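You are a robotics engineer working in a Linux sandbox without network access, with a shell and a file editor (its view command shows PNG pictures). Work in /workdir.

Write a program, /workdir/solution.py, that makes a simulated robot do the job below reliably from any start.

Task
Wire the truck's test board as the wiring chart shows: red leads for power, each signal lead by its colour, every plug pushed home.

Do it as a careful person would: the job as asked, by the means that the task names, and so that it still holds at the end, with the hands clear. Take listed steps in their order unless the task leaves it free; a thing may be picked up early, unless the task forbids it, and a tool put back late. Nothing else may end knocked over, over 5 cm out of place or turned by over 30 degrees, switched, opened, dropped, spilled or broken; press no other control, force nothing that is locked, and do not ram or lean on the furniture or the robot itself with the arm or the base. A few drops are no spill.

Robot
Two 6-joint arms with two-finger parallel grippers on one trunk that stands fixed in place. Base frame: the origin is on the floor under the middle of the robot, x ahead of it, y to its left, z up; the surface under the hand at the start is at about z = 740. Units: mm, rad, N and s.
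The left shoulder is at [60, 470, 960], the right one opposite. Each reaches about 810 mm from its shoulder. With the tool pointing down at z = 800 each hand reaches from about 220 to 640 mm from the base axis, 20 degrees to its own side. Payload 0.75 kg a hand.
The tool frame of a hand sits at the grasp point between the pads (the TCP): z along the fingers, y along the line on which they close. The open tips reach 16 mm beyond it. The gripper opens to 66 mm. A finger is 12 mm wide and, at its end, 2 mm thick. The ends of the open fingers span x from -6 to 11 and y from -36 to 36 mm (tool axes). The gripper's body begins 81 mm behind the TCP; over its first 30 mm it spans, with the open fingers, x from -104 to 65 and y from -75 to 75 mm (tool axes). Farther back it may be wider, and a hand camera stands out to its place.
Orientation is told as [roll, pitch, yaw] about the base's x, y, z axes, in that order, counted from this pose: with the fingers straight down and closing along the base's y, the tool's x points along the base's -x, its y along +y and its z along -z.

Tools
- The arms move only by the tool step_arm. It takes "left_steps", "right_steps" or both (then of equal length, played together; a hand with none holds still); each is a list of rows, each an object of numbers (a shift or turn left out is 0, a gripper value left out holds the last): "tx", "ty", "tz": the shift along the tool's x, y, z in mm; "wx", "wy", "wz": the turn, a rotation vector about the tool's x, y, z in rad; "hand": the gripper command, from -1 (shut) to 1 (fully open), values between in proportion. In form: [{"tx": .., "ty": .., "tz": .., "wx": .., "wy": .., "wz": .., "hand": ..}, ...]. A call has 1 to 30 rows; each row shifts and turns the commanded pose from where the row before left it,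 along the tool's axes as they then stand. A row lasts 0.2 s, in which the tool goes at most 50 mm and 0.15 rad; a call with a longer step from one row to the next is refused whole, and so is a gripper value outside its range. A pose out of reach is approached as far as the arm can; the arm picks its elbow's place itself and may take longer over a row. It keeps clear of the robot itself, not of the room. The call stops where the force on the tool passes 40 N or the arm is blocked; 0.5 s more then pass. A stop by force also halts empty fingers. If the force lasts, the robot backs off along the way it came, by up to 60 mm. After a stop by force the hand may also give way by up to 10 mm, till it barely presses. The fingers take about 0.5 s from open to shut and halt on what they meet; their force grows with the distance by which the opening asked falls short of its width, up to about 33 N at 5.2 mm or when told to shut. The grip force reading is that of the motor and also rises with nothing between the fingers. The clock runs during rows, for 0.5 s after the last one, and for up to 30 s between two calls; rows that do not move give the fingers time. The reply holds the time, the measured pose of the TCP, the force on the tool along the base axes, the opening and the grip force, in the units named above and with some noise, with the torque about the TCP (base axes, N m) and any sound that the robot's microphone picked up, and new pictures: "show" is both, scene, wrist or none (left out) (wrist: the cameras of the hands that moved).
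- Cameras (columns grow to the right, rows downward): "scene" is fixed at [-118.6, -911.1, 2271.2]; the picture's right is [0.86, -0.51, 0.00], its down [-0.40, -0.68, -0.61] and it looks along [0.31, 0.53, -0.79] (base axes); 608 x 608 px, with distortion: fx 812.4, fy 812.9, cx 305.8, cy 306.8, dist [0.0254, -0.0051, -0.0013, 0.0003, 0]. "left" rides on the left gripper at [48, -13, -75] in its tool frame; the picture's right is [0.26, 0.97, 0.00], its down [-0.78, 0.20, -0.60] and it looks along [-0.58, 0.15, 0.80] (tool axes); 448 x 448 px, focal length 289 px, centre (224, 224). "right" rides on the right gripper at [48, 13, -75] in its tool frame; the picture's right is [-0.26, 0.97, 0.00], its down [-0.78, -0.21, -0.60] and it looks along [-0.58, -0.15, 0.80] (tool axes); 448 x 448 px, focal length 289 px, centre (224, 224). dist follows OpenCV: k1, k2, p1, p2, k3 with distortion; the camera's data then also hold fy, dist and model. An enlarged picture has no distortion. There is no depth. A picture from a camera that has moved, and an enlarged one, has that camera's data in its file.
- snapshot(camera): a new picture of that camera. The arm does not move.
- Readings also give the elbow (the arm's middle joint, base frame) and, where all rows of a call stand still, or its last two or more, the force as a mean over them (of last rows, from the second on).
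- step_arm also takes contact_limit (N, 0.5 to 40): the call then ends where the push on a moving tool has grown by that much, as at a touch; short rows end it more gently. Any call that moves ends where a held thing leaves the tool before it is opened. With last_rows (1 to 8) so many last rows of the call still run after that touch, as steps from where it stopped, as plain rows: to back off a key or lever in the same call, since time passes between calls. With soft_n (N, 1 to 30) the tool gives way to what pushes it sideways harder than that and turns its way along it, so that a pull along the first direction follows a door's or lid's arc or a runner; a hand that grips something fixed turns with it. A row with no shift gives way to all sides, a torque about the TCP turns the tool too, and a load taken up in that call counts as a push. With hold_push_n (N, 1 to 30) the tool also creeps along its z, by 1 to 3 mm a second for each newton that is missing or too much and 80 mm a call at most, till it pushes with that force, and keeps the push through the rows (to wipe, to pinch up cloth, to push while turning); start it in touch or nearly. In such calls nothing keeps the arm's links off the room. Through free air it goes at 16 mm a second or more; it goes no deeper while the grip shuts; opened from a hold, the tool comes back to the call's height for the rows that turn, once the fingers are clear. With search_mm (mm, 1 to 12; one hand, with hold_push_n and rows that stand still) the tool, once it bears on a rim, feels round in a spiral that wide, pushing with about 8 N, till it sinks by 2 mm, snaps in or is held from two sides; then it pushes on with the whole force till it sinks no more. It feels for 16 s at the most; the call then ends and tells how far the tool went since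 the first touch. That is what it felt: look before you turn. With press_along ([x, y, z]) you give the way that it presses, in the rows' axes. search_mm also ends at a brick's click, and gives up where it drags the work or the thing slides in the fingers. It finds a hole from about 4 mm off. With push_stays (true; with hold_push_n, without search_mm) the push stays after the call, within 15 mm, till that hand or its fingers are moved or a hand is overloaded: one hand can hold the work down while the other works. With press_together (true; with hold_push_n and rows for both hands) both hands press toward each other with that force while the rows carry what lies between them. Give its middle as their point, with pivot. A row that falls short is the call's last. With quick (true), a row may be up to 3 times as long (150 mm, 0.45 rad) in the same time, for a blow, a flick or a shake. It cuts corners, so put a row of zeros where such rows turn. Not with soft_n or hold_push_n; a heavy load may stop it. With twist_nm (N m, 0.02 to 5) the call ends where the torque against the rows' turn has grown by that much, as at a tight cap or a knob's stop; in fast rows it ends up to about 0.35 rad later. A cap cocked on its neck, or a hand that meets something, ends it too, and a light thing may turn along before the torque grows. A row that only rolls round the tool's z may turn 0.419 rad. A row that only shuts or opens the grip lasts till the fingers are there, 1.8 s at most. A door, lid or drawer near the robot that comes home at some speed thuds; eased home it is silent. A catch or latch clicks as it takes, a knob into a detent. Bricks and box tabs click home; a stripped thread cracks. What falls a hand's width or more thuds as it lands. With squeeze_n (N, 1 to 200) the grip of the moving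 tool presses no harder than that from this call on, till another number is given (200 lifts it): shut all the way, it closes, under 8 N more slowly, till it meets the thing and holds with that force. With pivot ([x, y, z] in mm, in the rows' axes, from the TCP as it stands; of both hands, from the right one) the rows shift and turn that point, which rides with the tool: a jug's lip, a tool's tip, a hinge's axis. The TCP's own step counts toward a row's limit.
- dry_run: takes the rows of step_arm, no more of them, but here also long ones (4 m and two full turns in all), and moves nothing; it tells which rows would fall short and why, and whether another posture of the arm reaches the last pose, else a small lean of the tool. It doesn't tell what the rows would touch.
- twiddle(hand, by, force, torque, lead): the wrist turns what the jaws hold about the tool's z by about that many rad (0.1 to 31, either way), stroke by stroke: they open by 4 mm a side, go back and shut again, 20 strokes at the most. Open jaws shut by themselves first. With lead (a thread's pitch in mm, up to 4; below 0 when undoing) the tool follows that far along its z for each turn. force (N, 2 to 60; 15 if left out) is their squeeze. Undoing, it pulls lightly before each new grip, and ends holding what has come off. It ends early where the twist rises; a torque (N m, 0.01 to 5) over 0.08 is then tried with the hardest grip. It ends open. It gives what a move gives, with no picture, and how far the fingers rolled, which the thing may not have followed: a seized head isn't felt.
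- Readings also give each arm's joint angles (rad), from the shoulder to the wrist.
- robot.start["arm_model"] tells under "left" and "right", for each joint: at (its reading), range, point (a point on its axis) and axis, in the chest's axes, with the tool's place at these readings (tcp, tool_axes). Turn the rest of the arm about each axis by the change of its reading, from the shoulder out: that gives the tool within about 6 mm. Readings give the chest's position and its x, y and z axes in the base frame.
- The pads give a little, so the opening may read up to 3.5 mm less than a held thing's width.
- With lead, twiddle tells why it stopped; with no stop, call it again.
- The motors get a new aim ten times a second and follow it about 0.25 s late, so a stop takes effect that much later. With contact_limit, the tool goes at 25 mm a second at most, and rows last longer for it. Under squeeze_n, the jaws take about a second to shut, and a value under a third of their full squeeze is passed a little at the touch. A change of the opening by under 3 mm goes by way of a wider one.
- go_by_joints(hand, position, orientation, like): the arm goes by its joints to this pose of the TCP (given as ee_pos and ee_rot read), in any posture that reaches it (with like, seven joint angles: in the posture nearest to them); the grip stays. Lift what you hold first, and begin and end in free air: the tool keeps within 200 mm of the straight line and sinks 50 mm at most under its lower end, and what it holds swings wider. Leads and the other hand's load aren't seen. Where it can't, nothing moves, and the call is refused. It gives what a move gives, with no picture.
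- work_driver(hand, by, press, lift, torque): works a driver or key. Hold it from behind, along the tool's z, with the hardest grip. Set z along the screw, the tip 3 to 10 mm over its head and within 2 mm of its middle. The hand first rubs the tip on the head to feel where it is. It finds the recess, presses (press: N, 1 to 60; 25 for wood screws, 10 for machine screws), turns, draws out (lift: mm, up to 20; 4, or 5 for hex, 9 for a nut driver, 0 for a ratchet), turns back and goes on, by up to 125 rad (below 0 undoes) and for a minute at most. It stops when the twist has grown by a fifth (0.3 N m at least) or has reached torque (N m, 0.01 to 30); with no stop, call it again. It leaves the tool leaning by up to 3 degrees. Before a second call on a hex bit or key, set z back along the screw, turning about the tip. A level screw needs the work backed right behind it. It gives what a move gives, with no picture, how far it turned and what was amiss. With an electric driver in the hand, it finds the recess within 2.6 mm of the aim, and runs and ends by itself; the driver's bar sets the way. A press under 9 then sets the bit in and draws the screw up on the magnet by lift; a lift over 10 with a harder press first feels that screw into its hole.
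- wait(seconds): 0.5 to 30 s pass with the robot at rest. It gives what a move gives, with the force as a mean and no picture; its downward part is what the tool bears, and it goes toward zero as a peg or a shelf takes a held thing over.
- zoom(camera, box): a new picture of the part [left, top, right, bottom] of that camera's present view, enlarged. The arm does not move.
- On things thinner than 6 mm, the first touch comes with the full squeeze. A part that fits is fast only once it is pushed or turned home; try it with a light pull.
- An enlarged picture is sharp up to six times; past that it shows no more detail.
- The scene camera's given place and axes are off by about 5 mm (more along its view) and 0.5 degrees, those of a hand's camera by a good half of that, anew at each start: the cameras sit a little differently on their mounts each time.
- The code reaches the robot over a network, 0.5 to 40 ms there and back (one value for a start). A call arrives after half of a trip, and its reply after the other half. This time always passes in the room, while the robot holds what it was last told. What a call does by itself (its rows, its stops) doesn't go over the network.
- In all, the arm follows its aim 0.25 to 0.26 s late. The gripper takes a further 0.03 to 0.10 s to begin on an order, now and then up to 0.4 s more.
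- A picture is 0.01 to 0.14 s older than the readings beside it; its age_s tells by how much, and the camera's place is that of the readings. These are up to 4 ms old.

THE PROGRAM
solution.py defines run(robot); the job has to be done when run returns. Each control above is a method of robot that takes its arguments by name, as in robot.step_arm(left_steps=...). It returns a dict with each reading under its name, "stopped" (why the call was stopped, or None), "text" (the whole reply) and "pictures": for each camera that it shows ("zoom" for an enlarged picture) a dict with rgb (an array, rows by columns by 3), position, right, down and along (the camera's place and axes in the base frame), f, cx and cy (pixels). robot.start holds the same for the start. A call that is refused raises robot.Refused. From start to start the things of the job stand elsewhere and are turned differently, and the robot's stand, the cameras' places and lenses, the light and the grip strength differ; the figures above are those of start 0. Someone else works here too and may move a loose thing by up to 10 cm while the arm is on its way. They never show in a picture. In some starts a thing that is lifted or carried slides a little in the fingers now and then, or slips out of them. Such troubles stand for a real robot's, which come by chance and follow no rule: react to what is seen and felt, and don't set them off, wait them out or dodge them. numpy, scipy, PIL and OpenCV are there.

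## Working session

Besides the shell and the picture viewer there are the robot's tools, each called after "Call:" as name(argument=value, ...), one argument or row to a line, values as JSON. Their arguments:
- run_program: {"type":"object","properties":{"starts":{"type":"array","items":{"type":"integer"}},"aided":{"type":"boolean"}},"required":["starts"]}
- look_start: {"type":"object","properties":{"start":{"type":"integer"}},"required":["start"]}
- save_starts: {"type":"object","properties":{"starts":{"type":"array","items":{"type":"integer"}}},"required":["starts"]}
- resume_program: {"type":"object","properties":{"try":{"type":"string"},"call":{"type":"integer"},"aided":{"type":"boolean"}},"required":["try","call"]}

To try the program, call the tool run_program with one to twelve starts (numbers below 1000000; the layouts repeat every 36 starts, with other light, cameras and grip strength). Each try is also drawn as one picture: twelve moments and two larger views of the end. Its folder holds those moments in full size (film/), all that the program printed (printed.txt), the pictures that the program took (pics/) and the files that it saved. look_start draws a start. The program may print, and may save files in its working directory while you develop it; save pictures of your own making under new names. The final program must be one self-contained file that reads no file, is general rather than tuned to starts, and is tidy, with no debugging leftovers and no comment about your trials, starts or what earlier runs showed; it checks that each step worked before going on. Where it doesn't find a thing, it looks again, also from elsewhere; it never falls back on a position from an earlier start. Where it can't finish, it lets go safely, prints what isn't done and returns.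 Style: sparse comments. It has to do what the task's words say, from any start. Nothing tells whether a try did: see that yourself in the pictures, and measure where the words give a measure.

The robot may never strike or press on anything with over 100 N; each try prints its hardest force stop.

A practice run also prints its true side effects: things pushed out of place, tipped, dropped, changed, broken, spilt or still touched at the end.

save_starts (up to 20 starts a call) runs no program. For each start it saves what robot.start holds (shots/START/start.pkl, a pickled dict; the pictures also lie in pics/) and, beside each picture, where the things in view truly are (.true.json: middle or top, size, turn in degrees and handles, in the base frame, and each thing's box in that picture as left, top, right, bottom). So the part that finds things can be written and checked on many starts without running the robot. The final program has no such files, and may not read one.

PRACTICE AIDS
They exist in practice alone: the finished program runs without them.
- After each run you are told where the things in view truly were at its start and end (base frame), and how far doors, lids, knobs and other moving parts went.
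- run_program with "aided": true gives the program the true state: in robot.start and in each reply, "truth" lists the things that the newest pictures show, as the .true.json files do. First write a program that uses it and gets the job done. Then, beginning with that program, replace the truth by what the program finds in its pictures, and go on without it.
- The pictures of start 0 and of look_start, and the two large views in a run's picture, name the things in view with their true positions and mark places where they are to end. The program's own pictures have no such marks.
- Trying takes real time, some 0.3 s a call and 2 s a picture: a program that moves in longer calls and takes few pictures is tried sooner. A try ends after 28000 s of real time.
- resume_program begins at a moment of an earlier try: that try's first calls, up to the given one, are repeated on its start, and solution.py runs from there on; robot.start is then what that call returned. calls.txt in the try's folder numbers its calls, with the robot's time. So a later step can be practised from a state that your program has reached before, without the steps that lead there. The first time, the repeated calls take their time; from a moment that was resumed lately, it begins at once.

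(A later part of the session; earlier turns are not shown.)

```bash
cd /workdir; cat dev/p3_task.py
```

```text
# ---------------------------------------------------------------- planning

WIRING = [('yellow', 0, 3), ('yellow', 1, 5), ('yellow', 2, 4), ('yellow', 6, 8), ('yellow', 7, 9),
          ('black', 10, 13), ('purple', 11, 12), ('blue', 14, 17), ('green', 15, 18), ('orange', 16, 19)]
COLOUR_AT = {k: colour for colour, *sockets in WIRING for k in sockets}
PARTNER = {k: a + b - k for _, a, b in WIRING for k in (a, b)}
LEANS = np.radians(np.arange(5, 51, 5))
TALL = 75.0
HOVER = 50.0
CARRY = 35.0
BULK = np.array([(x, y, z) for x in (-104, -60, -20, 20, 65) for y in (-75, -38, 0, 38, 75) for z in (-81, -111)], float)

# How a plug is moved: `grasp` is the hand's pose in the plug's frame and `slant` the plug's turn in the socket.
# With a `place` it is laid on the table instead, and with `tug` it is drawn there by its tail.
Plan = collections.namedtuple('Plan', 'cost arm grasp slant place tug', defaults=(None,) * 5)


class Plug:
    def __init__(self, colour, pose):
        self.colour, self.shape, self.pose = colour, shape_of(colour), pose
        self.mate = self.socket = None
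        self.score = self.clutter = self.tail_clutter = self.troubles = self.shifts = 0


def seat(shape, socket, depth=None, slant=(0, 0, 0)):
    """The pose of a plug whose tip is so deep in a socket; pushed home if no depth is given."""
    depth = shape.tip - shape.shoulder if depth is None else depth
    return pose(turn(slant), (depth, socket_y(socket), 0)) @ pose(np.eye(3), -shape.tip * X)


def lying(shape, x, y, heading):
    return pose(turn(Z * heading), (x, y, TABLE + shape.rest))


def grasp_of(shape, lean, turned=False, tug=False):
    """The pose of the hand in the frame of a plug that lies on the table."""
    along = (-1 - 20 * max(lean - 0.7, 0) if shape is POWER else 1) - 22 * np.tan(max(0.33 - lean, 0))
    along = shape.tail - 1 - 5 * turned if tug else along
    return hand_at(np.array([along, 0, 5 * np.sin(lean) - shape.rest]), np.pi * turned, lean)


def backed(hand, by):
    return shifted(hand, -by * hand[:3, 2])


def raised(hand, level=CARRY):
    return shifted(hand, max(level - apply(hand, TIPS)[2], 0) * Z)


def crowding(hand, opening):
    """Zero where the gripper is well clear of the board, infinite where it would touch."""
    blade = FINGER[0][:4] + np.linspace(0, 1, 5)[:, None, None] * (FINGER[0][[4, 6, 5, 7]] - FINGER[0][:4])
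    fingers = np.vstack([finger_points(blade.reshape(-1, 3), side, opening) for side in (1, -1)])
    x, _, z = apply(hand, fingers).T
    room = np.maximum(-x, z - TOP).min()
    x, _, z = apply(hand, BULK).T
    body = min(np.maximum(-x, z - TOP).min(), np.maximum(35 - x, z - TALL).min(), z.min() - TABLE, 130 - x.max())
    return np.inf if min(room, body - 4) < 0 else max(3 - room, 0) + max(15 - body, 0) / 3


def alike(A, B):
    return np.linalg.norm((A - B)[:2, 3]) < 12 and abs(wrap(heading_of(A) - heading_of(B))) < 0.5


def under_loop(points, a, b):
    """Tells which points the lead between two sockets will cover or enclose."""
    middle, half = socket_y((a + b) / 2), abs(a - b) * PITCH / 2
    return np.abs(points[..., 0] / 178) ** 3 + np.abs((points[..., 1] - middle) / (half + 22)) ** 3 < 1


def to_segment(point, a, b):
    along = np.clip(((point - a) * (b - a)).sum(-1) / (((b - a) ** 2).sum(-1) + 1e-6), 0, 1)
    return np.linalg.norm(a + along[..., None] * (b - a) - point, axis=-1)


def clutter_at(chart, plug):
    """How much lies beside a plug or, worse, on it; and how much lies beside its tail."""
    def share(names, xs, ys):
        points = apply(plug.pose, np.vstack([patch(xs, ys, 1), patch(xs, ys, 1) * [1, -1, 1]]))
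        return np.nan_to_num(np.max([chart.at(chart.maps[name], points) for name in names], 0)).mean()

    shape, side = plug.shape, plug.shape.width / 2
    others = [name for name in chart.maps if name not in (plug.colour, 'black')]
    body = 15 * share(chart.maps, (-9, 9), (side + 3, side + 9)) + 50 * share(others, (-6, 16), (0.5, side - 2.5))
    if plug.colour != 'black':
        body += 50 * share(['black'], (-5, 7), (0.5, side - 3))
    return body, 25 * share(chart.maps, (shape.tail - 8, shape.tail + 3), (6, 11))


def seating(view, colour, socket):
    """The pose of the plug in a socket and how well the picture bears it out."""
    shape = shape_of(colour)
    starts = [shifted(seat(shape, socket), -out * X) for out in np.arange(0, shape.tip - shape.shoulder + 1, 4)]
    fits = [fit_plug(view, colour, start, (3, 0.7, 0.5, 0.05, 0.06, 0.1), (1.6, 1.0, 0.7, 0.5)) for start in starts]
    M, share = max(fits, key=lambda fit: fit[1] + 0.01 * fit[0][0, 3])
    note('  seat', socket, '%.2f' % share, gap(M, starts[0]) * [1, 1, 1, 57, 57, 57])  #D
    return M, share


# ---------------------------------------------------------------- the job

class Job:
    def __init__(self, robot):
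        self.calibration = Calibration()
        self.arms = [Arm(robot, name, self.calibration) for name in ('left', 'right')]
        self.home, self.loose, self.tried, self.parked, self.chart = {}, [], set(), set(), None

    def rise(self, arm, *targets, **options):
        """Lifts the empty hand clear and takes it on; tells whether it got there."""
        for _ in range(3):
            if arm.go(raised(arm.tool(), 70), *targets, **options):
                return True
            arm.go(shifted(arm.tool(), np.array([-15, 0, 15])), speed=10)
        return False

    def park(self, arm):
        if arm not in self.parked and self.rise(arm, hand_at(np.array([-240, arm.side * 400, 230]), 0, 0), opening=OPENING):
            self.parked.add(arm)
        return arm in self.parked

    def make_room(self, arm):
        if not all(self.park(other) for other in self.arms if other is not arm):
            raise Stuck('An arm is held fast.')
        self.parked.discard(arm)

    # -- looking

    def find_board(self):
        for arm in self.arms:
            arm.mount = find_mount(arm.look([60, 100, 388, 428]))[0]
        for x, y, lean in ((-170, 150, 0.25), (-120, 200, 0.25), (-230, 120, 0.3)):
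            seen = []
            for arm in self.arms:
                arm.go(hand_at(np.array([x, arm.side * y, 210]), -0.26 * arm.side, lean), exact=True)
                view = arm.look()
                seen.append(self.calibration.sight(view) and self.calibration.sight(arm.look([112, 112, 336, 336])))
                chart = Chart([view], (-110, view.cam[1, 3]), (100, 200), TABLE)
                white = np.nanmedian(sample(view.masked(view.rgb), view.project(chart.grid[::4, ::4])), (0, 1))
                arm.cast = white / white.mean()
            if all(seen):
                return
        raise Stuck('The board was not found.')

    def overlook(self, y):
        """Takes a hand to where its camera sees the table around y from high above."""
        options = []
        for arm, lower, aside in itertools.product(self.arms, (0, 25, 50), (0, 25, 50)):
            hand = hand_at(np.array([-320 + lower / 2, y + arm.side * aside, 345 - lower]), -0.26 * arm.side, 0.12)
            options.append((arm.strain(hand) + (lower + aside) / 20 + 2 * (arm in self.parked), arm, hand))
        _, arm, hand = min(options, key=lambda option: option[0])
        self.make_room(arm)
        self.rise(arm, hand, opening=OPENING, rest=1)
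        return arm

    def survey(self, y, least=1.0):
        """Charts the table around y and brings the list of loose plugs up to date."""
        y = np.clip(y, -350, 350)
        arm = self.overlook(y)
        views = [arm.look([left, 0, left + 244, 244]) for left in ((0, 204) if y > 0 else (204, 0))]
        seen = [view for view in views if self.calibration.sight(view)]
        for view in views:
            view.cam = (seen or views)[-1].cam
        self.chart = Chart(views, (-175, y), (225, 350), TABLE + 5)
        for colour in MIXES:
            self.list_plugs(colour, least)
        self.pair_up()
        dump(views[0], 'survey', seen=len(seen), more=[pack(views[1])], plugs=[(p.colour, p.pose) for p in self.loose], pairs=[(p.pose, p.mate.pose) for p in self.loose if p.mate], home=list(self.home))  #D
        note('survey %.0f' % y, len(seen), ' '.join(p.colour[:3] + '(%.0f,%.0f,%.0f|%.1f|%.0f,%.0f)' % (*p.pose[:2, 3], np.degrees(heading_of(p.pose)), p.score, p.clutter, p.tail_clutter) for p in self.loose if self.chart.shows(p.pose, 0)))  #D

    def inspect(self, first):
        """Looks at five sockets and notes which hold a plug; returns the plugs that are not fully home."""
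        sockets, middle = self.tried & set(range(first, first + 5)), socket_y(first + 2)
        if not sockets:
            return []
        view = self.overlook(middle).look_at(middle * Y, 130)
        seen = self.calibration.sight(view)
        dump(view, 'seats', plugs=[(COLOUR_AT[k], seat(shape_of(COLOUR_AT[k]), k)) for k in sockets], home=sockets)  #D
        crept = []
        for socket in sockets if seen else ():
            M, share = seating(view, COLOUR_AT[socket], socket)
            plug = self.home.pop(socket, None)
            if share > (0.25 if plug else 0.55):
                known, plug = plug is not None, plug or Plug(COLOUR_AT[socket], M)
                plug.socket, self.home[socket] = socket, plug
                if not known or M[0, 3] < seat(plug.shape, socket)[0, 3] - 1.8:
                    note('CREPT', socket, known)  #D
                    plug.pose = M
                    crept.append(plug)
            elif plug:  #D
                note('EMPTY', socket)  #D
        return crept

    def sweep(self, least=1.0):
        """Goes over the whole board and table; tells whether every plug was found home."""
        crept = []
        for first in (15, 10, 5, 0)[::-1 if self.arms[1] in self.parked else 1]:
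            crept += self.inspect(first)
            if len(self.home) < len(COLOUR_AT):
                self.survey(socket_y(first + 2) + 35 * (least < 1), least)
        for plug in crept:
            self.move(plug, plug.socket)
        return not crept and len(self.home) == len(COLOUR_AT)

    def list_plugs(self, colour, least):
        before = [plug for plug in self.loose if plug.colour == colour]
        found = []
        for score, M in find_plugs(self.chart, colour, 0.75):
            known = next((plug for plug in before if alike(plug.pose, M) and plug not in found), None)
            if self.chart.shows(M, 0) and (known or score > least + 0.15 * (colour == 'black')):
                plug = known or Plug(colour, M)
                plug.pose, plug.score = M, score
                plug.clutter, plug.tail_clutter = clutter_at(self.chart, plug)
                found.append(plug)
        hidden = [plug for plug in before if not self.chart.shows(plug.pose, 8)
                  and all(np.linalg.norm((plug.pose - other.pose)[:2, 3]) > 12 for other in found)]
        ranked = sorted(found + hidden, key=lambda plug: 0.3 * (plug in hidden) - plug.score)
        count = sum(COLOUR_AT[k] == colour and k not in self.home for k in COLOUR_AT)
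        self.loose = [plug for plug in self.loose if plug.colour != colour] + ranked[:count]

    def pair_up(self):
        """Finds which plugs share a lead: red ones by their cables and by what was known before."""
        plugs = self.loose + [plug for k, plug in self.home.items() if PARTNER[k] not in self.home]
        reds = [plug for plug in plugs if plug.shape is POWER]
        shown = [k for k, plug in enumerate(reds) if self.chart.shows(plug.pose, 0)]
        costs = np.full((len(reds), len(reds)), 55.0)
        if len(shown) > 1:
            costs[np.ix_(shown, shown)] = cable_costs(self.chart, [reds[k].pose for k in shown])
        for (i, a), (j, b) in itertools.permutations(enumerate(reds), 2):
            along, across, _ = apply(inverse(a.pose), b.pose[:3, 3])
            loose = (a.socket is None) + (b.socket is None)
            abreast = loose == 2 and abs(along) < 8 and 34 < abs(across) < 50 and a.pose[:3, 0] @ b.pose[:3, 0] > 0.96
            costs[i, j] -= 25 * (a.mate is b) + 10 * abreast
            costs[i, j] += 100 * (not loose or np.hypot(along, across) > LEAD + 50)
        for plug in plugs:
            plug.mate = next((other for other in plugs if other.colour == plug.colour != 'yellow' and other is not plug), None)
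        pairs = pairings(costs, range(len(reds)))[1]
        for i, j in pairs:
            reds[i].mate, reds[j].mate = reds[j], reds[i]
        note(' pairs', [(round(reds[i].pose[1, 3]), round(reds[j].pose[1, 3]), round(costs[i, j])) for i, j in pairs]) if shown else 0  #D

    # -- choosing

    def blockers(self, plug, socket):
        """The plugs of other leads that lie where this lead will hang."""
        return [other for other in self.loose if other not in (plug, plug.mate) and other.shifts < 2
                and other.troubles < 4 and under_loop(other.pose[:3, 3], socket, PARTNER[socket])]

    def effort(self, plug, socket):
        mate, partner = plug.mate, PARTNER[socket]
        mouth = np.array([-30, socket_y(socket), 0])
        cost = plug.clutter + 4 * plug.troubles + np.linalg.norm(plug.pose[:3, 3] - mouth) / 100
        if partner in self.home:
            return cost - 100
        own, goal = apply(inverse(mate.pose), [plug.pose[:3, 3], mouth])[:, 1]
        cost += 3 * (goal * np.sign(own) < 15) + ((plug.pose[1, 3] > mate.pose[1, 3]) != (socket < partner))
        cost += max(np.linalg.norm(mate.pose[:3, 3] - mouth) - 220, 0) / 15
        return cost + mate.clutter / 2 + sum(6 + other.clutter / 2 for other in self.blockers(plug, socket))

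    def choose(self):
        """The plug to move next and its socket, which is None if the plug is only in the way."""
        options = []
        for plug, socket in itertools.product(self.loose, COLOUR_AT):
            if plug.colour == COLOUR_AT[socket] and socket not in self.home and plug.troubles < 6:
                if plug.mate is not None and plug.mate.socket == (PARTNER[socket] if PARTNER[socket] in self.home else None):
                    options.append((self.effort(plug, socket), plug, socket))
        if not options:
            return None, None
        _, plug, socket = min(options, key=lambda option: option[0])
        blockers = self.blockers(plug, socket)
        if blockers:
            return min(blockers, key=lambda other: other.clutter + 4 * other.troubles), None
        return plug, socket

    def spots(self, plug, aside):
        """Free places for a plug, as (cost, pose), the best first; if it is put aside, clear of all loops to come."""
        chart, origin = self.chart, plug.pose[:3, 3]
        grid = np.array(list(itertools.product(np.arange(-285, -50, 15), origin[1] + np.arange(-210, 211, 15),
                                               (-1.1, -0.55, 0, 0.55, 1.1))))
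        grid = grid[np.abs(grid[:, 1]) < 470]
        places, headings = grid[:, :2], grid[:, 2]
        taken = np.maximum(np.max(list(chart.maps.values()), 0), ~chart.seen).astype(np.float32)
        cost = headings ** 2
        for weight, part in ((40, patch((-12, 12), (-18, 18), 3)), (20, patch((-36, 28), (-28, 28), 4))):
            offsets = np.array([turn(Z * heading)[:2] @ part.T for heading in headings[:5]]).transpose(0, 2, 1)
            points = places[:, None] + np.tile(offsets, (len(grid) // 5, 1, 1))
            cost += weight * np.nan_to_num(chart.at(cv2.blur(taken, (4, 4)), points), nan=1.0).mean(1)
        bend = apply(plug.pose, -150 * X)[:2]
        reach = places - bend
        cost += ((np.linalg.norm(reach, axis=1) - 130) / 45) ** 2
        cost += (wrap(headings - np.arctan2(reach[:, 1], reach[:, 0])) / 0.9) ** 2
        for other in self.loose:
            if other is not plug:
                cost += 4 * (to_segment(other.pose[:2, 3], bend, places) < 22)
        if plug.mate is not None:
            span = np.maximum(np.linalg.norm(places - plug.mate.pose[:2, 3], axis=1) - 210, 0)
            cost += span / (10 if plug.mate.socket is None else 1)
        for _, a, b in WIRING if aside else ():
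            cost += 25 * under_loop(places, a, b) * (a not in self.home or b not in self.home)
        order = np.argsort(cost)
        return [(cost[k], lying(plug.shape, *grid[k])) for k in np.r_[order[:30], order[30:900:6]]]

    def lift_cost(self, arm, plug, grasp, opening):
        hand = plug @ grasp
        cost = arm.strain(hand)
        if cost < np.inf:
            from_trunk = np.linalg.norm(apply(self.calibration.board() @ hand, BULK)[:, :2], axis=1).min()
            cost += arm.strain(backed(hand, HOVER)) / 2 + crowding(hand, opening) + max(130 - from_trunk, 0) ** 2 / 200
        return cost

    def ways_in(self, shape, socket):
        """The ways to hold a plug while it goes into a socket. A slant toward the shoulder adds reach."""
        slants = [(0.012, 0, 0.025), (0.025, 0, 0.05)] if shape is POWER else [(0.2, 0, 0), (0.4, 0, 0)]
        ways = []
        for arm, lean in itertools.product(self.arms, LEANS):
            grasp, options = grasp_of(shape, lean), []
            for extra, slant in zip((0, 1.5, 3), -arm.side * np.array([(0, 0, 0)] + slants)):
                hand = seat(shape, socket, slant=slant) @ grasp
                cost = 2 * arm.strain(hand) + crowding(hand, shape.width) + arm.strain(raised(shifted(hand, -35 * X)))
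                options.append(Plan(cost + extra + ((lean - 0.52) / 0.3) ** 2, arm, grasp, slant))
            ways.append(min(options, key=lambda way: way.cost))
        return [way for way in ways if way.cost < np.inf]

    def plan(self, plug, socket):
        shape = plug.shape
        ways = [] if socket is None else self.ways_in(shape, socket)

        def direct(start):
            plans = [way._replace(cost=way.cost + self.lift_cost(way.arm, start, way.grasp, shape.width + 10)) for way in ways]
            return min(plans + [Plan(np.inf)], key=lambda plan: plan.cost)

        best = direct(plug.pose)
        if plug.pose[2, 3] > -10:
            return best
        snags = plug.clutter + 3 * (plug.troubles % 3) - 4 * plug.shifts
        best = best._replace(cost=best.cost + max(snags, 0))
        if best.cost < 8:
            return best
        lifts = []
        for arm, lean, turned, tug in itertools.product(self.arms, LEANS[::2], (False, True), (False, True)):
            grasp = grasp_of(shape, lean, turned, tug)
            cost = self.lift_cost(arm, plug.pose, grasp, 16 if tug else shape.width + 10) + abs(lean - 0.3)
            cost += 0.5 * (arm in self.parked) + (plug.tail_clutter + 3 if tug else max(snags, 0))
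            lifts.append(Plan(cost, arm, grasp, tug=tug))
        lifts.sort(key=lambda lift: lift.cost)
        for onward, place in self.spots(plug, socket is None):
            if onward + lifts[0].cost >= best.cost:
                break
            onward += 0 if socket is None else direct(place).cost + (2 if snags > 5 else 6)
            for lift in lifts:
                if onward + lift.cost < best.cost:
                    cost = onward + lift.cost + self.lift_cost(lift.arm, place, lift.grasp, shape.width + 10)
                    if cost < best.cost:
                        best = lift._replace(cost=cost, place=place)
        return best

    # -- handling

    def locate(self, arm, plug):
        """Finds a plug again from close by; tells whether it still lies as planned."""
        view = arm.look()
        self.calibration.sight(view)
        found = [plug.pose]
        if plug.pose[2, 3] < -10:
            found = find_plugs(Chart([view], plug.pose[:2, 3], (65, 65), TABLE + plug.shape.rest), plug.colour, 0.55)
            found = [M for _, M in found if np.linalg.norm((M - plug.pose)[:2, 3]) < 16]
        if not found:
            dump(view, 'gone', plugs=[(plug.colour, plug.pose)])  #D
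            note(' GONE')  #D
            return False
        planned, plug.pose = plug.pose, fit_plug(view, plug.colour, found[0], (3, 3, 0.7, 0.15, 0.1, 0.2))[0]
        dump(view, 'hover', plugs=[(plug.colour, plug.pose)])  #D
        note(' hover', plug.pose[:3, 3], np.degrees(turn_of(plug.pose[:3, :3])))  #D
        return abs(wrap(heading_of(planned) - heading_of(plug.pose))) < 0.5

    def holds(self, arm, shape, tug=False):
        low, high = (1.2, 7.5) if tug else (13.9, 15.7) if shape is POWER else (8.4, 11.3)
        return low < arm.width < high

    def refit(self, arm, plug, held, view):
        """The plug's pose in the tool's frame, measured anew; it may have slid or tipped in the fingers."""
        tool = view.cam @ inverse(arm.mount)
        M, share = fit_plug(view, plug.colour, tool @ held, (1.5, 0.5, 1.5, 0.15, 0.08, 0.02))
        if share < (0.5 if plug.colour == 'black' else 0.72):
            for x, z, tip in itertools.product((-5, 0, 5), (-4, 0, 4), (-0.25, 0, 0.25)):
                start = tool @ held @ pose(turn(Y * tip), (x, 0, z))
                other, value = fit_plug(view, plug.colour, start, (3, 0.5, 3, 0.15, 0.15, 0.02), (2.5, 1.5, 0.8, 0.5))
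                M, share = (other, value) if value > share + 0.1 else (M, share)
        dump(view, 'held', plugs=[(plug.colour, M)], guess=tool @ held)  #D
        change = gap(inverse(tool) @ M, held)  #D
        note(' held %.2f' % share, (inverse(tool) @ M)[:3, 3], change[:3], np.degrees(change[3:]), arm.width)  #D
        return inverse(tool) @ M if share > 0.4 else held

    def let_go(self, arm, opening):
        arm.relax()
        arm.grip(opening)
        arm.go(backed(arm.tool(), 40), speed=20)

    def pick(self, plug, plan):
        """Takes a plug off the table or out of its socket; returns its pose in the tool's frame, or None."""
        arm, grasp, shape = plan.arm, plan.grasp, plug.shape
        opening, aloft = 16 if plan.tug else shape.width + 10, plug.pose[2, 3] > -10

        def levelled(M):
            level = lying(shape, *M[:2, 3], heading_of(M))
            return shifted(level, np.clip(M[2, 3] - level[2, 3], -2, 40 if aloft else 4) * Z)

        self.make_room(arm)
        hover = backed(plug.pose @ grasp, HOVER)
        if not self.rise(arm, raised(hover, 60), hover, opening=opening, exact=True) or not self.locate(arm, plug):
            return None
        arm.go(backed(levelled(plug.pose) @ grasp, 17), speed=12, exact=True)
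        view = arm.look_at(plug.pose[:3, 3], 170)
        found, share = fit_plug(view, plug.colour, plug.pose, (2.5, 2.5, 2, 0.2, 0.1, 0.1))
        dump(view, 'close', plugs=[(plug.colour, found)])  #D
        note(' close %.2f' % share, found[:3, 3], np.degrees(turn_of(found[:3, :3])))  #D
        for rise in (0, 4) if share > 0.35 else ():
            hand = shifted(levelled(found) @ grasp, rise * Z * (not plan.tug))
            arm.go(hand, speed=5)
            note(' down', gap(arm.tool(), hand)[:3], arm.force)  #D
            held = inverse(arm.tool()) @ found
            arm.grip(0)
            if self.holds(arm, shape, plan.tug):
                break
            note(' BAD GRIP', arm.width)  #D
            dump(arm.look(), 'badgrip')  #D
            arm.grip(opening)
        else:
            self.let_go(arm, opening)
            return None
        held = pose(inverse(grasp)[:3, :3], held[:3, 3] * [1, 0, 1])
        if shape is SIGNAL and arm.width < 9.8:
            held[:3, :3] = held[:3, :3] @ turn(X * np.pi / 6)
        here = arm.tool()
        if aloft:
            arm.go(shifted(here, -35 * X), speed=8)
        elif plan.tug:
            note(' tugged', arm.width)  #D
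            arm.go(shifted(here, 3 * Z), shifted(here, 4 * Z - 42 * found[:3, 0]), speed=12)
        else:
            arm.go(shifted(here, [-8 * (found[0, 3] > -50), 0, 25]), speed=20)
        return held

    def lay_down(self, plug, plan, place, held):
        arm, hand = plan.arm, place @ plan.grasp
        hand = shifted(hand, np.clip(place[2, 3] - (hand @ held)[2, 3], 0.5, 8) * Z)
        if arm.go(raised(arm.tool()), raised(hand), shifted(hand, 12 * Z), speed=35, exact=True):
            arm.go(hand, speed=6)
        else:
            arm.go(shifted(arm.tool(), (hand - arm.tool())[2, 3] * Z), speed=12)
        plug.pose = arm.tool() @ held
        self.let_go(arm, plug.shape.width + 10)

    def insert(self, plug, plan, socket, held):
        """Carries the held plug to its socket and pushes it in till it snaps home."""
        arm, shape = plan.arm, plug.shape
        full = shape.tip - shape.shoulder

        def hand(depth):
            unrolled = held[:3, :3] @ turn(X * np.arctan2(held[1, 2], held[1, 1])) if shape is SIGNAL else held[:3, :3]
            return seat(shape, socket, depth, plan.slant) @ inverse(pose(unrolled, held[:3, 3]))

        def tip():
            return apply(arm.tool() @ held, shape.tip * X) - socket_y(socket) * Y

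        if not arm.go(raised(arm.tool()), raised(hand(-30)), hand(-20), hand(-12), speed=35, exact=True):
            return False
        for attempt in range(4):
            if not self.holds(arm, shape):
                note(' DROPPED', arm.width)  #D
                return False
            seen = self.calibration.sight(arm.look())
            view = arm.look_at(seat(shape, socket, -4)[:3, 3], 190)
            seen = seen, self.calibration.sight(view)
            held = self.refit(arm, plug, held, view)
            note(' front', seen, tip(), 'crowd %.1f' % crowding(hand(full), shape.width))  #D
            if crowding(hand(full - 1), shape.width) + arm.strain(hand(0)) == np.inf:
                note(' ODD HOLD')  #D
                return False
            near, inside = arm.joints_for(hand(-4)), arm.joints_for(hand(2))
            run_up = near - np.where(inside > near, 0.008, -0.008)
            arm.go(hand(-8), run_up, near, hand(-2.5), speed=6, exact=True)
            note(' pre', tip())  #D
            if np.linalg.norm(tip()) > 13:
                note(' ODD BLOCKED')  #D
                return False
            arm.heard = arm.heard.replace('snap', '')
            arm.go(run_up, near, inside, speed=5)
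            note(' try', tip(), arm.force)  #D
            for force in (3, 6, 9, 12, 15, 18, 21):
                if force > 9 and tip()[0] < 2:
                    break
                arm.press(hand(max(tip()[0], 0) + 2), apply(held, shape.tip * X), force * X)
                note(' push', force, tip(), arm.force, arm.heard)  #D
                if 'snap' in arm.heard:
                    arm.press(hand(full + 1), apply(held, shape.tip * X), 13 * X)
                    note(' firm', tip(), arm.force, np.degrees(gap(arm.tool(), hand(full))[3:]))  #D
                    return True
            dump(arm.look_at(seat(shape, socket, 0)[:3, 3], 190), 'stuck', plugs=[(plug.colour, arm.tool() @ held)])  #D
            arm.relax()
            arm.go(hand(-16), hand(-12), speed=8, exact=True)
        return False

    def move(self, plug, socket):
        """Plugs a plug in or lays it elsewhere; tells whether that went as planned."""
        plan = self.plan(plug, socket)
        arm, shape, origin = plan.arm, plug.shape, plug.pose
        note('PLAN', plug.colour, socket, plug.pose[:2, 3], '%.0f deg' % np.degrees(heading_of(plug.pose)), 'cost %.1f' % plan.cost, arm and arm.name, None if arm is None else 'lean %.0f' % np.degrees(np.arccos(-plan.grasp[2, 2])), 'TUG' if plan.tug else '', '' if plan.slant is None else plan.slant * 57, '' if plan.place is None else np.r_[plan.place[:2, 3], np.degrees(heading_of(plan.place))].round())  #D
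        held = None if arm is None else self.pick(plug, plan)
        if held is None:
            return False
        if plan.place is not None:
            plug.shifts += 1
            self.lay_down(plug, plan, plan.place, held)
            return True
        if plug.socket is not None:
            self.loose.append(self.home.pop(socket))
            plug.socket = None
        self.tried.add(socket)
        if self.insert(plug, plan, socket, held):
            plug.pose, plug.socket, self.home[socket] = seat(shape, socket), socket, plug
            self.loose.remove(plug)
            self.let_go(arm, shape.width + 16)
            dump(arm.look_at(plug.pose[:3, 3], 150), 'home', plugs=[(plug.colour, plug.pose)])  #D
            note('HOME', socket)  #D
            return True
        arm.trail = Trail()
        if arm.width > 2:
            arm.go(shifted(arm.tool(), -15 * X), speed=10)
            self.lay_down(plug, plan, lying(shape, min(origin[0, 3], -70), origin[1, 3], heading_of(origin)), held)
        else:
            self.let_go(arm, shape.width + 10)
        return False

    def wire(self):
        self.sweep()
        fresh, searches = True, 0
        for _ in range(60):
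            plug, socket = self.choose()
            for _ in range(3):
                if plug is None or fresh and self.chart.shows(plug.pose, 8):
                    break
                self.survey(plug.pose[1, 3] if socket is None else 0.75 * plug.pose[1, 3] + 0.25 * socket_y(socket))
                fresh, (plug, socket) = True, self.choose()
            if plug is not None:
                plug.troubles += not self.move(plug, socket)
                self.arms[0].robot.save()  #D
            elif self.sweep(0.75 if searches % 2 else 1.0) or searches > 5:
                return
            else:
                searches += 1
            if any('pop' in arm.heard for arm in self.arms):
                self.arms[0].heard = self.arms[1].heard = ''
                self.sweep()
            fresh = False


class Stuck(Exception):
    pass


def run(robot):
    cv2.setNumThreads(1)
    robot = Rec(robot)  #D
    job = Job(robot)
    robot.job = job  #D
    try:
        job.find_board()
        job.wire()
    except Stuck as trouble:
        print(trouble)
    for arm in job.arms:
        job.park(arm)
    for colour, a, b in WIRING:
        if a not in job.home or b not in job.home:
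            print(f'Not done: the {cable_of(colour)} lead between sockets {a + 1} and {b + 1}, counted from the left.')
    robot.save(True)  #D
```

```bash
cd /workdir; cat dev/p1b_arm.py; cat dev/dbg.py; cat dev/n.py; cat dev/dv.py
```

```text
# ---------------------------------------------------------------- the arms

class Trail:
    """Learns how far each joint trails its aim: by a slowly changing sag, and by friction against its way."""

    def __init__(self):
        friction = np.array([2, 11, 6, 10, 3, 7]) * 1e-3
        self.noise = np.array([1.2, 1.5, 1.8, 4, 3, 3]) * 1e-3
        self.state = np.c_[np.zeros(6), friction]
        self.cov = np.array([np.diag([2 * n, 1.5 * n]) ** 2 for n in self.noise])

    def lead(self, way):
        return self.state[:, 0] + way * self.state[:, 1]

    def wander(self, travel):
        self.cov[:, 0, 0] += self.noise ** 2 * min(0.1 + 6 * travel, 4)

    def learn(self, lag, way):
        for j in np.flatnonzero(way):
            h = np.array([1, way[j]])
            gain = self.cov[j] @ h / (h @ self.cov[j] @ h + self.noise[j] ** 2)
            self.state[j] += gain * np.clip(lag[j] - h @ self.state[j], -5 * self.noise[j], 5 * self.noise[j])
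            self.cov[j] -= np.outer(gain, h @ self.cov[j])


class Arm:
    def __init__(self, robot, name, calibration):
        self.robot, self.name, self.calibration = robot, name, calibration
        self.side = s = 1 if name == 'left' else -1
        self.part = slice(4, 10) if name == 'left' else slice(10, 16)
        model = robot.start['arm_model'][name]
        points, self.q = np.array(model['point']), np.array(model['at'])[JOINTS]
        self.shoulder = points[1] + np.round(robot.start['chest position'])
        links = np.diff([points[1], points[3], points[5], model['tcp']], axis=0)
        self.upper, self.fore, self.hand = np.linalg.norm(links, axis=1)
        self.crank = np.arccos(links[0, 2] / self.upper) - self.q[1]
        self.nominal_mount = pose(axes((0.2561 * s, 0.9666, 0), (-0.7756, 0.2055 * s, -0.5968),
                                       (-0.5769, 0.1529 * s, 0.8024)), (48.3, -12.8 * s, -74.6))
        self.mount, self.cast = self.nominal_mount, np.ones(3, np.float32)
        self.take(robot.start)
        self.aim, self.way, self.trail, self.heard = self.q, np.zeros(6), Trail(), ''

    def forward(self, q):
        """The tool's pose in the base frame and its Jacobian."""
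        up = -self.side * Z
        base = turn(up * q[0])
        elbow = self.shoulder + self.upper * base @ turn(Y * (q[1] + self.crank)) @ Z
        forearm = base @ turn(Y * (q[1] + q[2])) @ turn(up * q[3])
        wrist = elbow + self.fore * forearm[:, 2]
        R = forearm @ turn(Y * q[4]) @ turn(up * q[5])
        tcp = wrist + self.hand * R[:, 2]
        hinges = np.array([up, base[:, 1], base[:, 1], forearm @ up, forearm[:, 1], R @ up])
        levers = tcp - np.array([self.shoulder, self.shoulder, elbow, wrist, wrist, wrist])
        return pose(R, tcp), np.vstack([np.cross(hinges, levers).T, hinges.T])

    def joints_for(self, target):
        """The joint readings at which the tool truly stands at `target`, or as near as the arm stretches."""
        M = self.calibration.board() @ target
        x, y, z = M[:3, 3] - self.hand * M[:3, 2] - self.shoulder
        a, b = self.upper, self.fore
        bend = np.arccos(np.clip((x * x + y * y + z * z - a * a - b * b) / (2 * a * b), -1, 1))
        tilt = np.arctan2(np.hypot(x, y), z) - np.arctan2(b * np.sin(bend), a + b * np.cos(bend))
        heading = np.arctan2(y, x)
        W = (turn(Z * heading) @ turn(Y * (tilt + bend))).T @ M[:3, :3]
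        q = np.array([heading, tilt - self.crank, bend + self.crank, np.arctan2(W[1, 2], W[0, 2]),
                      np.arccos(np.clip(W[2, 2], -1, 1)), np.arctan2(W[2, 1], -W[2, 0])])
        q[[0, 3, 5]] *= -self.side
        return q - self.calibration.state[self.part]

    def strain(self, target):
        """Zero where the arm is at ease; it grows toward full stretch, a straight wrist and the joints' ends."""
        q = self.joints_for(target)
        level = np.array([q[1], -q[2], abs(q[3]), -q[4], q[4], abs(q[5])])
        easy, limit = np.array([[1.0, -0.75, 1.4, -0.55, 1.9, 2.4], [1.17, -0.42, 2.6, -0.12, 2.12, 2.95]])
        excess = np.maximum((level - easy) / (limit - easy), 0)
        return 6 * np.sum(excess ** 2) if excess.max() < 1 else np.inf

    def tool(self):
        """The true pose of the tool in the board's frame."""
        return inverse(self.calibration.board()) @ self.forward(self.q + self.calibration.state[self.part])[0]

    def set_reading(self, M, q):
        here, J = self.forward(q)
        weight = np.r_[[0.012] * 3, [2.5] * 3]
        A = J * weight[:, None]
        q = q + np.linalg.solve(A.T @ A + np.eye(6) * 0.5, A.T @ (gap(M, here) * weight))
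        self.calibration.drift(self.part, q - self.q)
        self.q = q

    def take(self, reply):
        def get(key):
            return np.array(reply[f'{self.name}_{key}'], float)

        self.set_reading(pose(Rotation.from_euler('xyz', get('ee_rot')).as_matrix() @ DOWN, get('ee_pos')),
                         get('joint angles')[JOINTS])
        self.width, self.force = float(get('grip_width')), get('contact_force')

    def leg(self, start, end, speed, ease):
        """Joint angles, one set a row, that carry the tool along a straight line while the wrist turns evenly."""
        a, b = self.forward(start)[0], self.forward(end)[0]
        count = int(max(np.linalg.norm(gap(a, b)[:3]) / 20, np.abs(end - start).max() / 0.1)) + 1
        qs, poses, bend = [start], [a], np.zeros(6)
        for s in np.arange(1, count) / count:
            q = start + s * (end - start)
            for _ in range(2):
                M, J = self.forward(q + bend)
                A, miss = J[:3, :3], a[:3, 3] + s * (b - a)[:3, 3] - M[:3, 3]
                bend[:3] += np.linalg.solve(A.T @ A + 400 * np.eye(3), A.T @ miss)
            qs.append(q + bend)
            poses.append(M)
        qs, poses = np.array(qs + [end]), poses + [b]
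        steps = np.array([gap(there, here) for here, there in zip(poses, poses[1:])])
        time = np.cumsum(np.max([np.linalg.norm(steps[:, :3], axis=1) / speed, np.linalg.norm(steps[:, 3:], axis=1)
                                 / 0.125, np.abs(np.diff(qs, axis=0)).max(1) / 0.25], 0) + 1e-6)
        rows = np.cumsum([0.6] + [1] * max(int(np.ceil(time[-1] - 0.6 - sum(ease))), 0) + ease)
        return np.array([np.interp(rows / rows[-1] * time[-1], np.r_[0, time], column) for column in qs.T]).T

    def play(self, aims, opening=None, rest=0, **options):
        """Commands one set of joint angles a row; tells whether all rows ran."""
        rows, here = [], self.forward(self.aim)[0]
        for aim in aims:
            there = self.forward(aim)[0]
            step = gap(there, here)
            parts = int(max(np.linalg.norm(step[:3]) / 49.5, np.linalg.norm(step[3:]) / 0.148)) + 1
            for k in range(parts):
                R = turn(step[3:] * k / parts) @ here[:3, :3]
                values = np.r_[R.T @ step[:3], R.T @ step[3:]] / parts
                rows.append(dict(zip(('tx', 'ty', 'tz', 'wx', 'wy', 'wz'), values.tolist())))
            self.aim, here = aim, there
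        rows += [{'tx': 0.0} for _ in range(rest)]
        if opening is not None:
            rows = rows or [{}]
            rows[len(rows) // 2]['hand'] = 2 * min(opening, OPENING) / OPENING - 1
        for first in range(0, len(rows), 30):
            reply = self.robot.step_arm(**{f'{self.name}_steps': rows[first:first + 30]}, **options)
            self.take(reply)
            self.heard += str(reply.get('heard', ''))
            if reply['stopped'] or any('out of reach' in key for key in reply):
                note('STOP', self.name, reply['stopped'], [k for k in reply if 'reach' in k], self.q, self.force)  #D
                self.aim = self.q
                return False
        return True

    def go(self, *targets, speed=44.0, exact=False, start=None, **options):
        """Moves through poses or joint angles, leading each joint by what it will trail."""
        qs, before = [self.q if start is None else start], self.q
        ease = [step / speed for step in (22, 11, 5, 3.5, 3, 2) if step < speed] if exact else [0.5, 0.2]
        for k, target in enumerate(targets):
            end = target if target.ndim == 1 else self.joints_for(target)
            qs.extend(self.leg(qs[-1], end, speed, ease if k == len(targets) - 1 else []))
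        anchor, self.way, aims = qs[0].copy(), np.zeros(6), []
        for q in qs[1:]:
            moves = np.abs(q - anchor) > 6e-4
            self.way[moves], anchor[moves] = np.sign(q - anchor)[moves], q[moves]
            aims.append(q + self.trail.lead(self.way))
        done = self.play(aims, **options)
        self.moves.append((exact and done, before, qs[-1], self.aim, self.q, self.way.copy(), self.trail.state.copy()))  #D
        self.trail.wander(np.abs(self.q - before).max())
        if done and exact:
            self.trail.learn(self.aim - self.q, self.way)
        return done

    def press(self, target, point, force):
        """Aims past the target, so that the soft joints give just this force at a point of the tool."""
        q = self.joints_for(target)
        M, J = self.forward(q)
        force = self.calibration.board()[:3, :3] @ force
        torques = J.T @ np.r_[force, np.cross(M[:3, :3] @ point, force)] / 1000
        aim = q + self.trail.lead(self.way) + torques / STIFFNESS
        return self.play([(self.aim + aim) / 2, aim])

    def relax(self, **options):
        """Takes the push off the joints."""
        return self.play([self.q + self.trail.lead(0)], **options)

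    def grip(self, opening):
        return self.play([], opening)

    def look(self, box=None):
        if box is None:
            picture = self.robot.snapshot(camera=self.name)['pictures'][self.name]
        else:
            picture = self.robot.zoom(camera=self.name, box=box)['pictures']['zoom']
        cam = pose(axes(picture['right'], picture['down'], picture['along']), picture['position'])
        self.set_reading(cam @ inverse(self.nominal_mount), self.q)
        return View(picture, self)

    def look_at(self, point, size):
        """An enlarged picture, `size` pixels of the whole view wide, around a point."""
        local = apply(inverse(self.tool() @ self.mount), point)
        size = int(np.clip(size, SIZE // 6 + 1, SIZE))
        corner = np.clip(local[:2] / max(local[2], 1.0) * FOCAL + SIZE / 2 - size / 2, 0, SIZE - size)
        left, top = (int(v) for v in corner)
        return self.look([left, top, left + size, top + size])


# ---- debugging aids
import pickle, time
np.set_printoptions(precision=1, suppress=True, linewidth=200)
_count = [0]; _clock = [0.0]; _notes = open('notes.txt', 'w'); _truth = [None]
Arm.moves = []
def note(*a):
    print('%4.0f v%d' % (_clock[0], _count[0]), *a, file=_notes, flush=True)
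def pack(view):
    return dict(png=cv2.imencode('.png', np.clip(view.rgb, 0, 255).astype(np.uint8))[1], bits=np.packbits(view.free), f=view.f, centre=view.centre, cam=view.cam, mount=view.mount, cast=view.cast,
             width=view.width, name=view.arm.name, truth=_truth[0], board=view.arm.calibration.board(), q=view.arm.q, tool=view.arm.tool())
def dump(view, tag, **more):
    _count[0] += 1
    pickle.dump(dict(pack(view), tag=tag, **more), open('v%04d_%s.pkl' % (_count[0], tag), 'wb'))

class Rec:
    def __init__(self, robot):
        self.robot, self.start, self.Refused, self.log, self.t0 = robot, robot.start, robot.Refused, [], time.time()
    def __getattr__(self, name):
        def call(**kw):
            t = time.time(); r = getattr(self.robot, name)(**kw)
            _clock[0] = r.get('clock', _clock[0]); _truth[0] = r.get('truth', _truth[0])
            if r.get('heard') and r['heard'] != 'snap': note('HEARD', r['heard'])
            self.log.append((name, kw, {k: v for k, v in r.items() if k not in ('pictures', 'text', 'truth')}, time.time() - t))
            return r
        return call
    def save(self, end=False):
        pickle.dump(({k: v for k, v in self.start.items() if k != 'pictures'}, self.log, Arm.moves), open('log.pkl', 'wb'))
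        if end: print('real %.0f s, cpu %.0f s, sim %.0f s, %d calls, home %d' % (time.time() - self.t0, time.process_time(), _clock[0], len(self.log), len(self.job.home)))
"""compact notes: n.py RUN[:start] [from_time [to_time]] [full]"""
import sys,glob,re
n,_,s=sys.argv[1].partition(':'); full='full' in sys.argv; a=[x for x in sys.argv[2:] if x!='full']
t0=float(a[0]) if a else 0; t1=float(a[1]) if len(a)>1 else 1e9
for d in sorted(glob.glob('/workdir/runs/%03d_start%s'%(int(n),s or '*'))):
    print('==',d.split('/')[-1]); out=[]; cyc=None
    L=[l.rstrip() for l in open(d+'/notes.txt') if re.match(r' *\d+ v\d',l) and t0<=float(l.split()[0])<=t1]
    sq=lambda l: re.sub(r'\[ +','[',re.sub(r' +',' ',l.strip())).replace('. ',' ').replace('.]',']')
    if full:
        for l in L: print(sq(l)[:230])
        continue
    i=0
    while i<len(L):
        l=L[i]
        if ' PLAN ' in l:
            j=i+1
            while j<len(L) and not re.search(r' (PLAN|survey|pairs|EMPTY) ',L[j]): j+=1
            body=L[i+1:j]; odd=[b for b in body if re.search('BAD|GONE|DROP|STOP|HEARD|ODD',b)]
            tries=sum(' try ' in b for b in body); home=any('HOME' in b for b in body)
            p=sq(l).replace('PLAN ','').replace(' [0 0 0]','').replace(' [-0 -0 -0]','').replace(' deg cost',' c')
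            print(p[:95],'| %s tries %d'%('HOME' if home else '--',tries) if tries else '', *[' !'+' '.join(sq(b).split()[1:])[:60] for b in odd])
            i=j
        else:
            if not re.search(' (survey|pairs) ',l): print(sq(l)[:200])
            i+=1
import sys,glob; sys.path.insert(0,'/workdir/dev')
from u import pickle,save
def note(*a,**k): pass
def dump(*a,**k): pass
for _f in sorted(glob.glob('/workdir/dev/p[0-9]*.py')): exec(compile(open(_f).read(),_f,'exec'))
np.set_printoptions(precision=2,suppress=True,linewidth=200)
def unpack(d,f):
    v=View.__new__(View); v.__dict__.update(d); v.even=None; v.file=f
    if 'png' in d: v.rgb=cv2.imdecode(d['png'],1)
    v.rgb=v.rgb.astype(np.float32)
    v.free=np.unpackbits(d['bits']).reshape(SIZE,SIZE)>0 if 'bits' in d else v.finger_mask()==0
    v.all=[v]+[unpack(m,f) for m in d.get('more',[])]
    return v
def load(f): return unpack(pickle.load(open(f,'rb')),f)
def run_dir(n):
    n,_,s=str(n).partition(':'); return sorted(glob.glob('/workdir/runs/%03d_start%s'%(int(n),s or '*')))[0]
def views(n,pat='*'): return [load(f) for f in sorted(glob.glob(run_dir(n)+'/v[0-9]*_'+pat+'.pkl'))]
def draw(v,board=True,plugs=None,fingers=True,gain=1):
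    im=np.clip(v.rgb*gain,0,255).astype(np.uint8)
    if board:
        for a,b in zip(v.project(EDGE_AT-EDGE_HALF),v.project(EDGE_AT+EDGE_HALF)):
            if abs(a).max()<2000: cv2.line(im,tuple((a*16).astype(int)),tuple((b*16).astype(int)),(255,0,255),1,cv2.LINE_AA,4)
    if fingers:
        c,_=cv2.findContours((~v.free).astype(np.uint8),cv2.RETR_LIST,cv2.CHAIN_APPROX_NONE); cv2.drawContours(im,c,-1,(0,120,120),1)
    for col,M in (plugs if plugs is not None else getattr(v,'plugs',[])):
        for s in shape_of(col).solids: cv2.polylines(im,[cv2.convexHull(np.clip(v.project(apply(M,s))*16,-1e6,1e6).astype(np.int32))],True,(255,255,255),1,cv2.LINE_AA,4)
    im=np.ascontiguousarray(im[::-1,::-1])
    cv2.putText(im,v.file.split('/')[-1][1:-4],(3,14),0,.55,(255,255,0),1,cv2.LINE_AA)
    return im
def topdown(v,x=(50,-340),half=350,y=None,step=1.):
    y=v.cam[1,3] if y is None else y
    g=np.stack(np.meshgrid(np.arange(x[0],x[1],-step),np.arange(y+half,y-half,-step),[TABLE+2],indexing='ij'),-1)[:,:,0]
    im=np.zeros(g.shape,np.float32)
    for w in v.all:
        e=sample(w.masked(w.balanced()*215),w.project(g)); im=np.where(np.isfinite(e),e,im)
    im=np.clip(im,0,255).astype(np.uint8)
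    def px(P):
        P=v.on_level(v.project(np.asarray(P,float)),TABLE+2); return np.stack([(y+half-P[...,1])/step,(x[0]-P[...,0])/step],-1)
    cv2.putText(im,v.file.split('/')[-2][4:]+' '+v.file.split('/')[-1][1:-4],(3,im.shape[0]-6),0,.5,(255,255,0),1,cv2.LINE_AA)
    return im,px
def sheet(ims,cols=4,name='m',size=None):
    if size: ims=[cv2.resize(i,(size,size*i.shape[0]//i.shape[1]),interpolation=cv2.INTER_AREA) for i in ims]
    ims=list(ims)+[ims[0]*0]*(-len(ims)%cols); save(name,np.vstack([np.hstack(ims[i:i+cols]) for i in range(0,len(ims),cols)]))
def select(run,spec):
    fs=sorted(glob.glob(run_dir(run)+'/v[0-9]*.pkl')); sel=[]
    for a in spec.split(','):
        if a[0].isdigit():
            lo,_,hi=a.partition('-'); sel+=[f for f in fs if int(lo)<=int(f.split('/')[-1][1:5])<=int(hi or lo)]
        else: sel+=[f for f in fs if a in f.split('/')[-1]]
    return sel
if __name__=='__main__':
    args=[a for a in sys.argv[1:] if a not in ('raw','top')]; raw='raw' in sys.argv
    sel=[f for r,s in zip(args[::2],args[1::2]) for f in select(r,s)][:24]
    if 'top' in sys.argv:
        ims=[]
        for f in sel:
            v=load(f); im,px=topdown(v)
            for col,M in ([] if raw else getattr(v,'plugs',[])): cv2.arrowedLine(im,*[tuple(p) for p in px(apply(M,[[0,0,0],[28,0,0]])).astype(int).tolist()],(0,255,255),1,cv2.LINE_AA)
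            for A,B in ([] if raw else getattr(v,'pairs',[])): cv2.line(im,*[tuple(p) for p in px([A[:3,3],B[:3,3]]).astype(int).tolist()],(255,0,255),1,cv2.LINE_AA)
            ims.append(im)
        sheet(ims,min(len(ims),2 if len(ims)<=4 else 3 if len(ims)<=12 else 4),size=None if len(ims)<=4 else 500 if len(ims)<=12 else 400)
    else:
        ims=[draw(load(f),not raw,[] if raw else None,not raw,1.25) for f in sel]
        sheet(ims,min(len(ims),4 if len(ims)<=12 else 6),size=None if len(ims)<=4 else 380 if len(ims)<=12 else 280)
```

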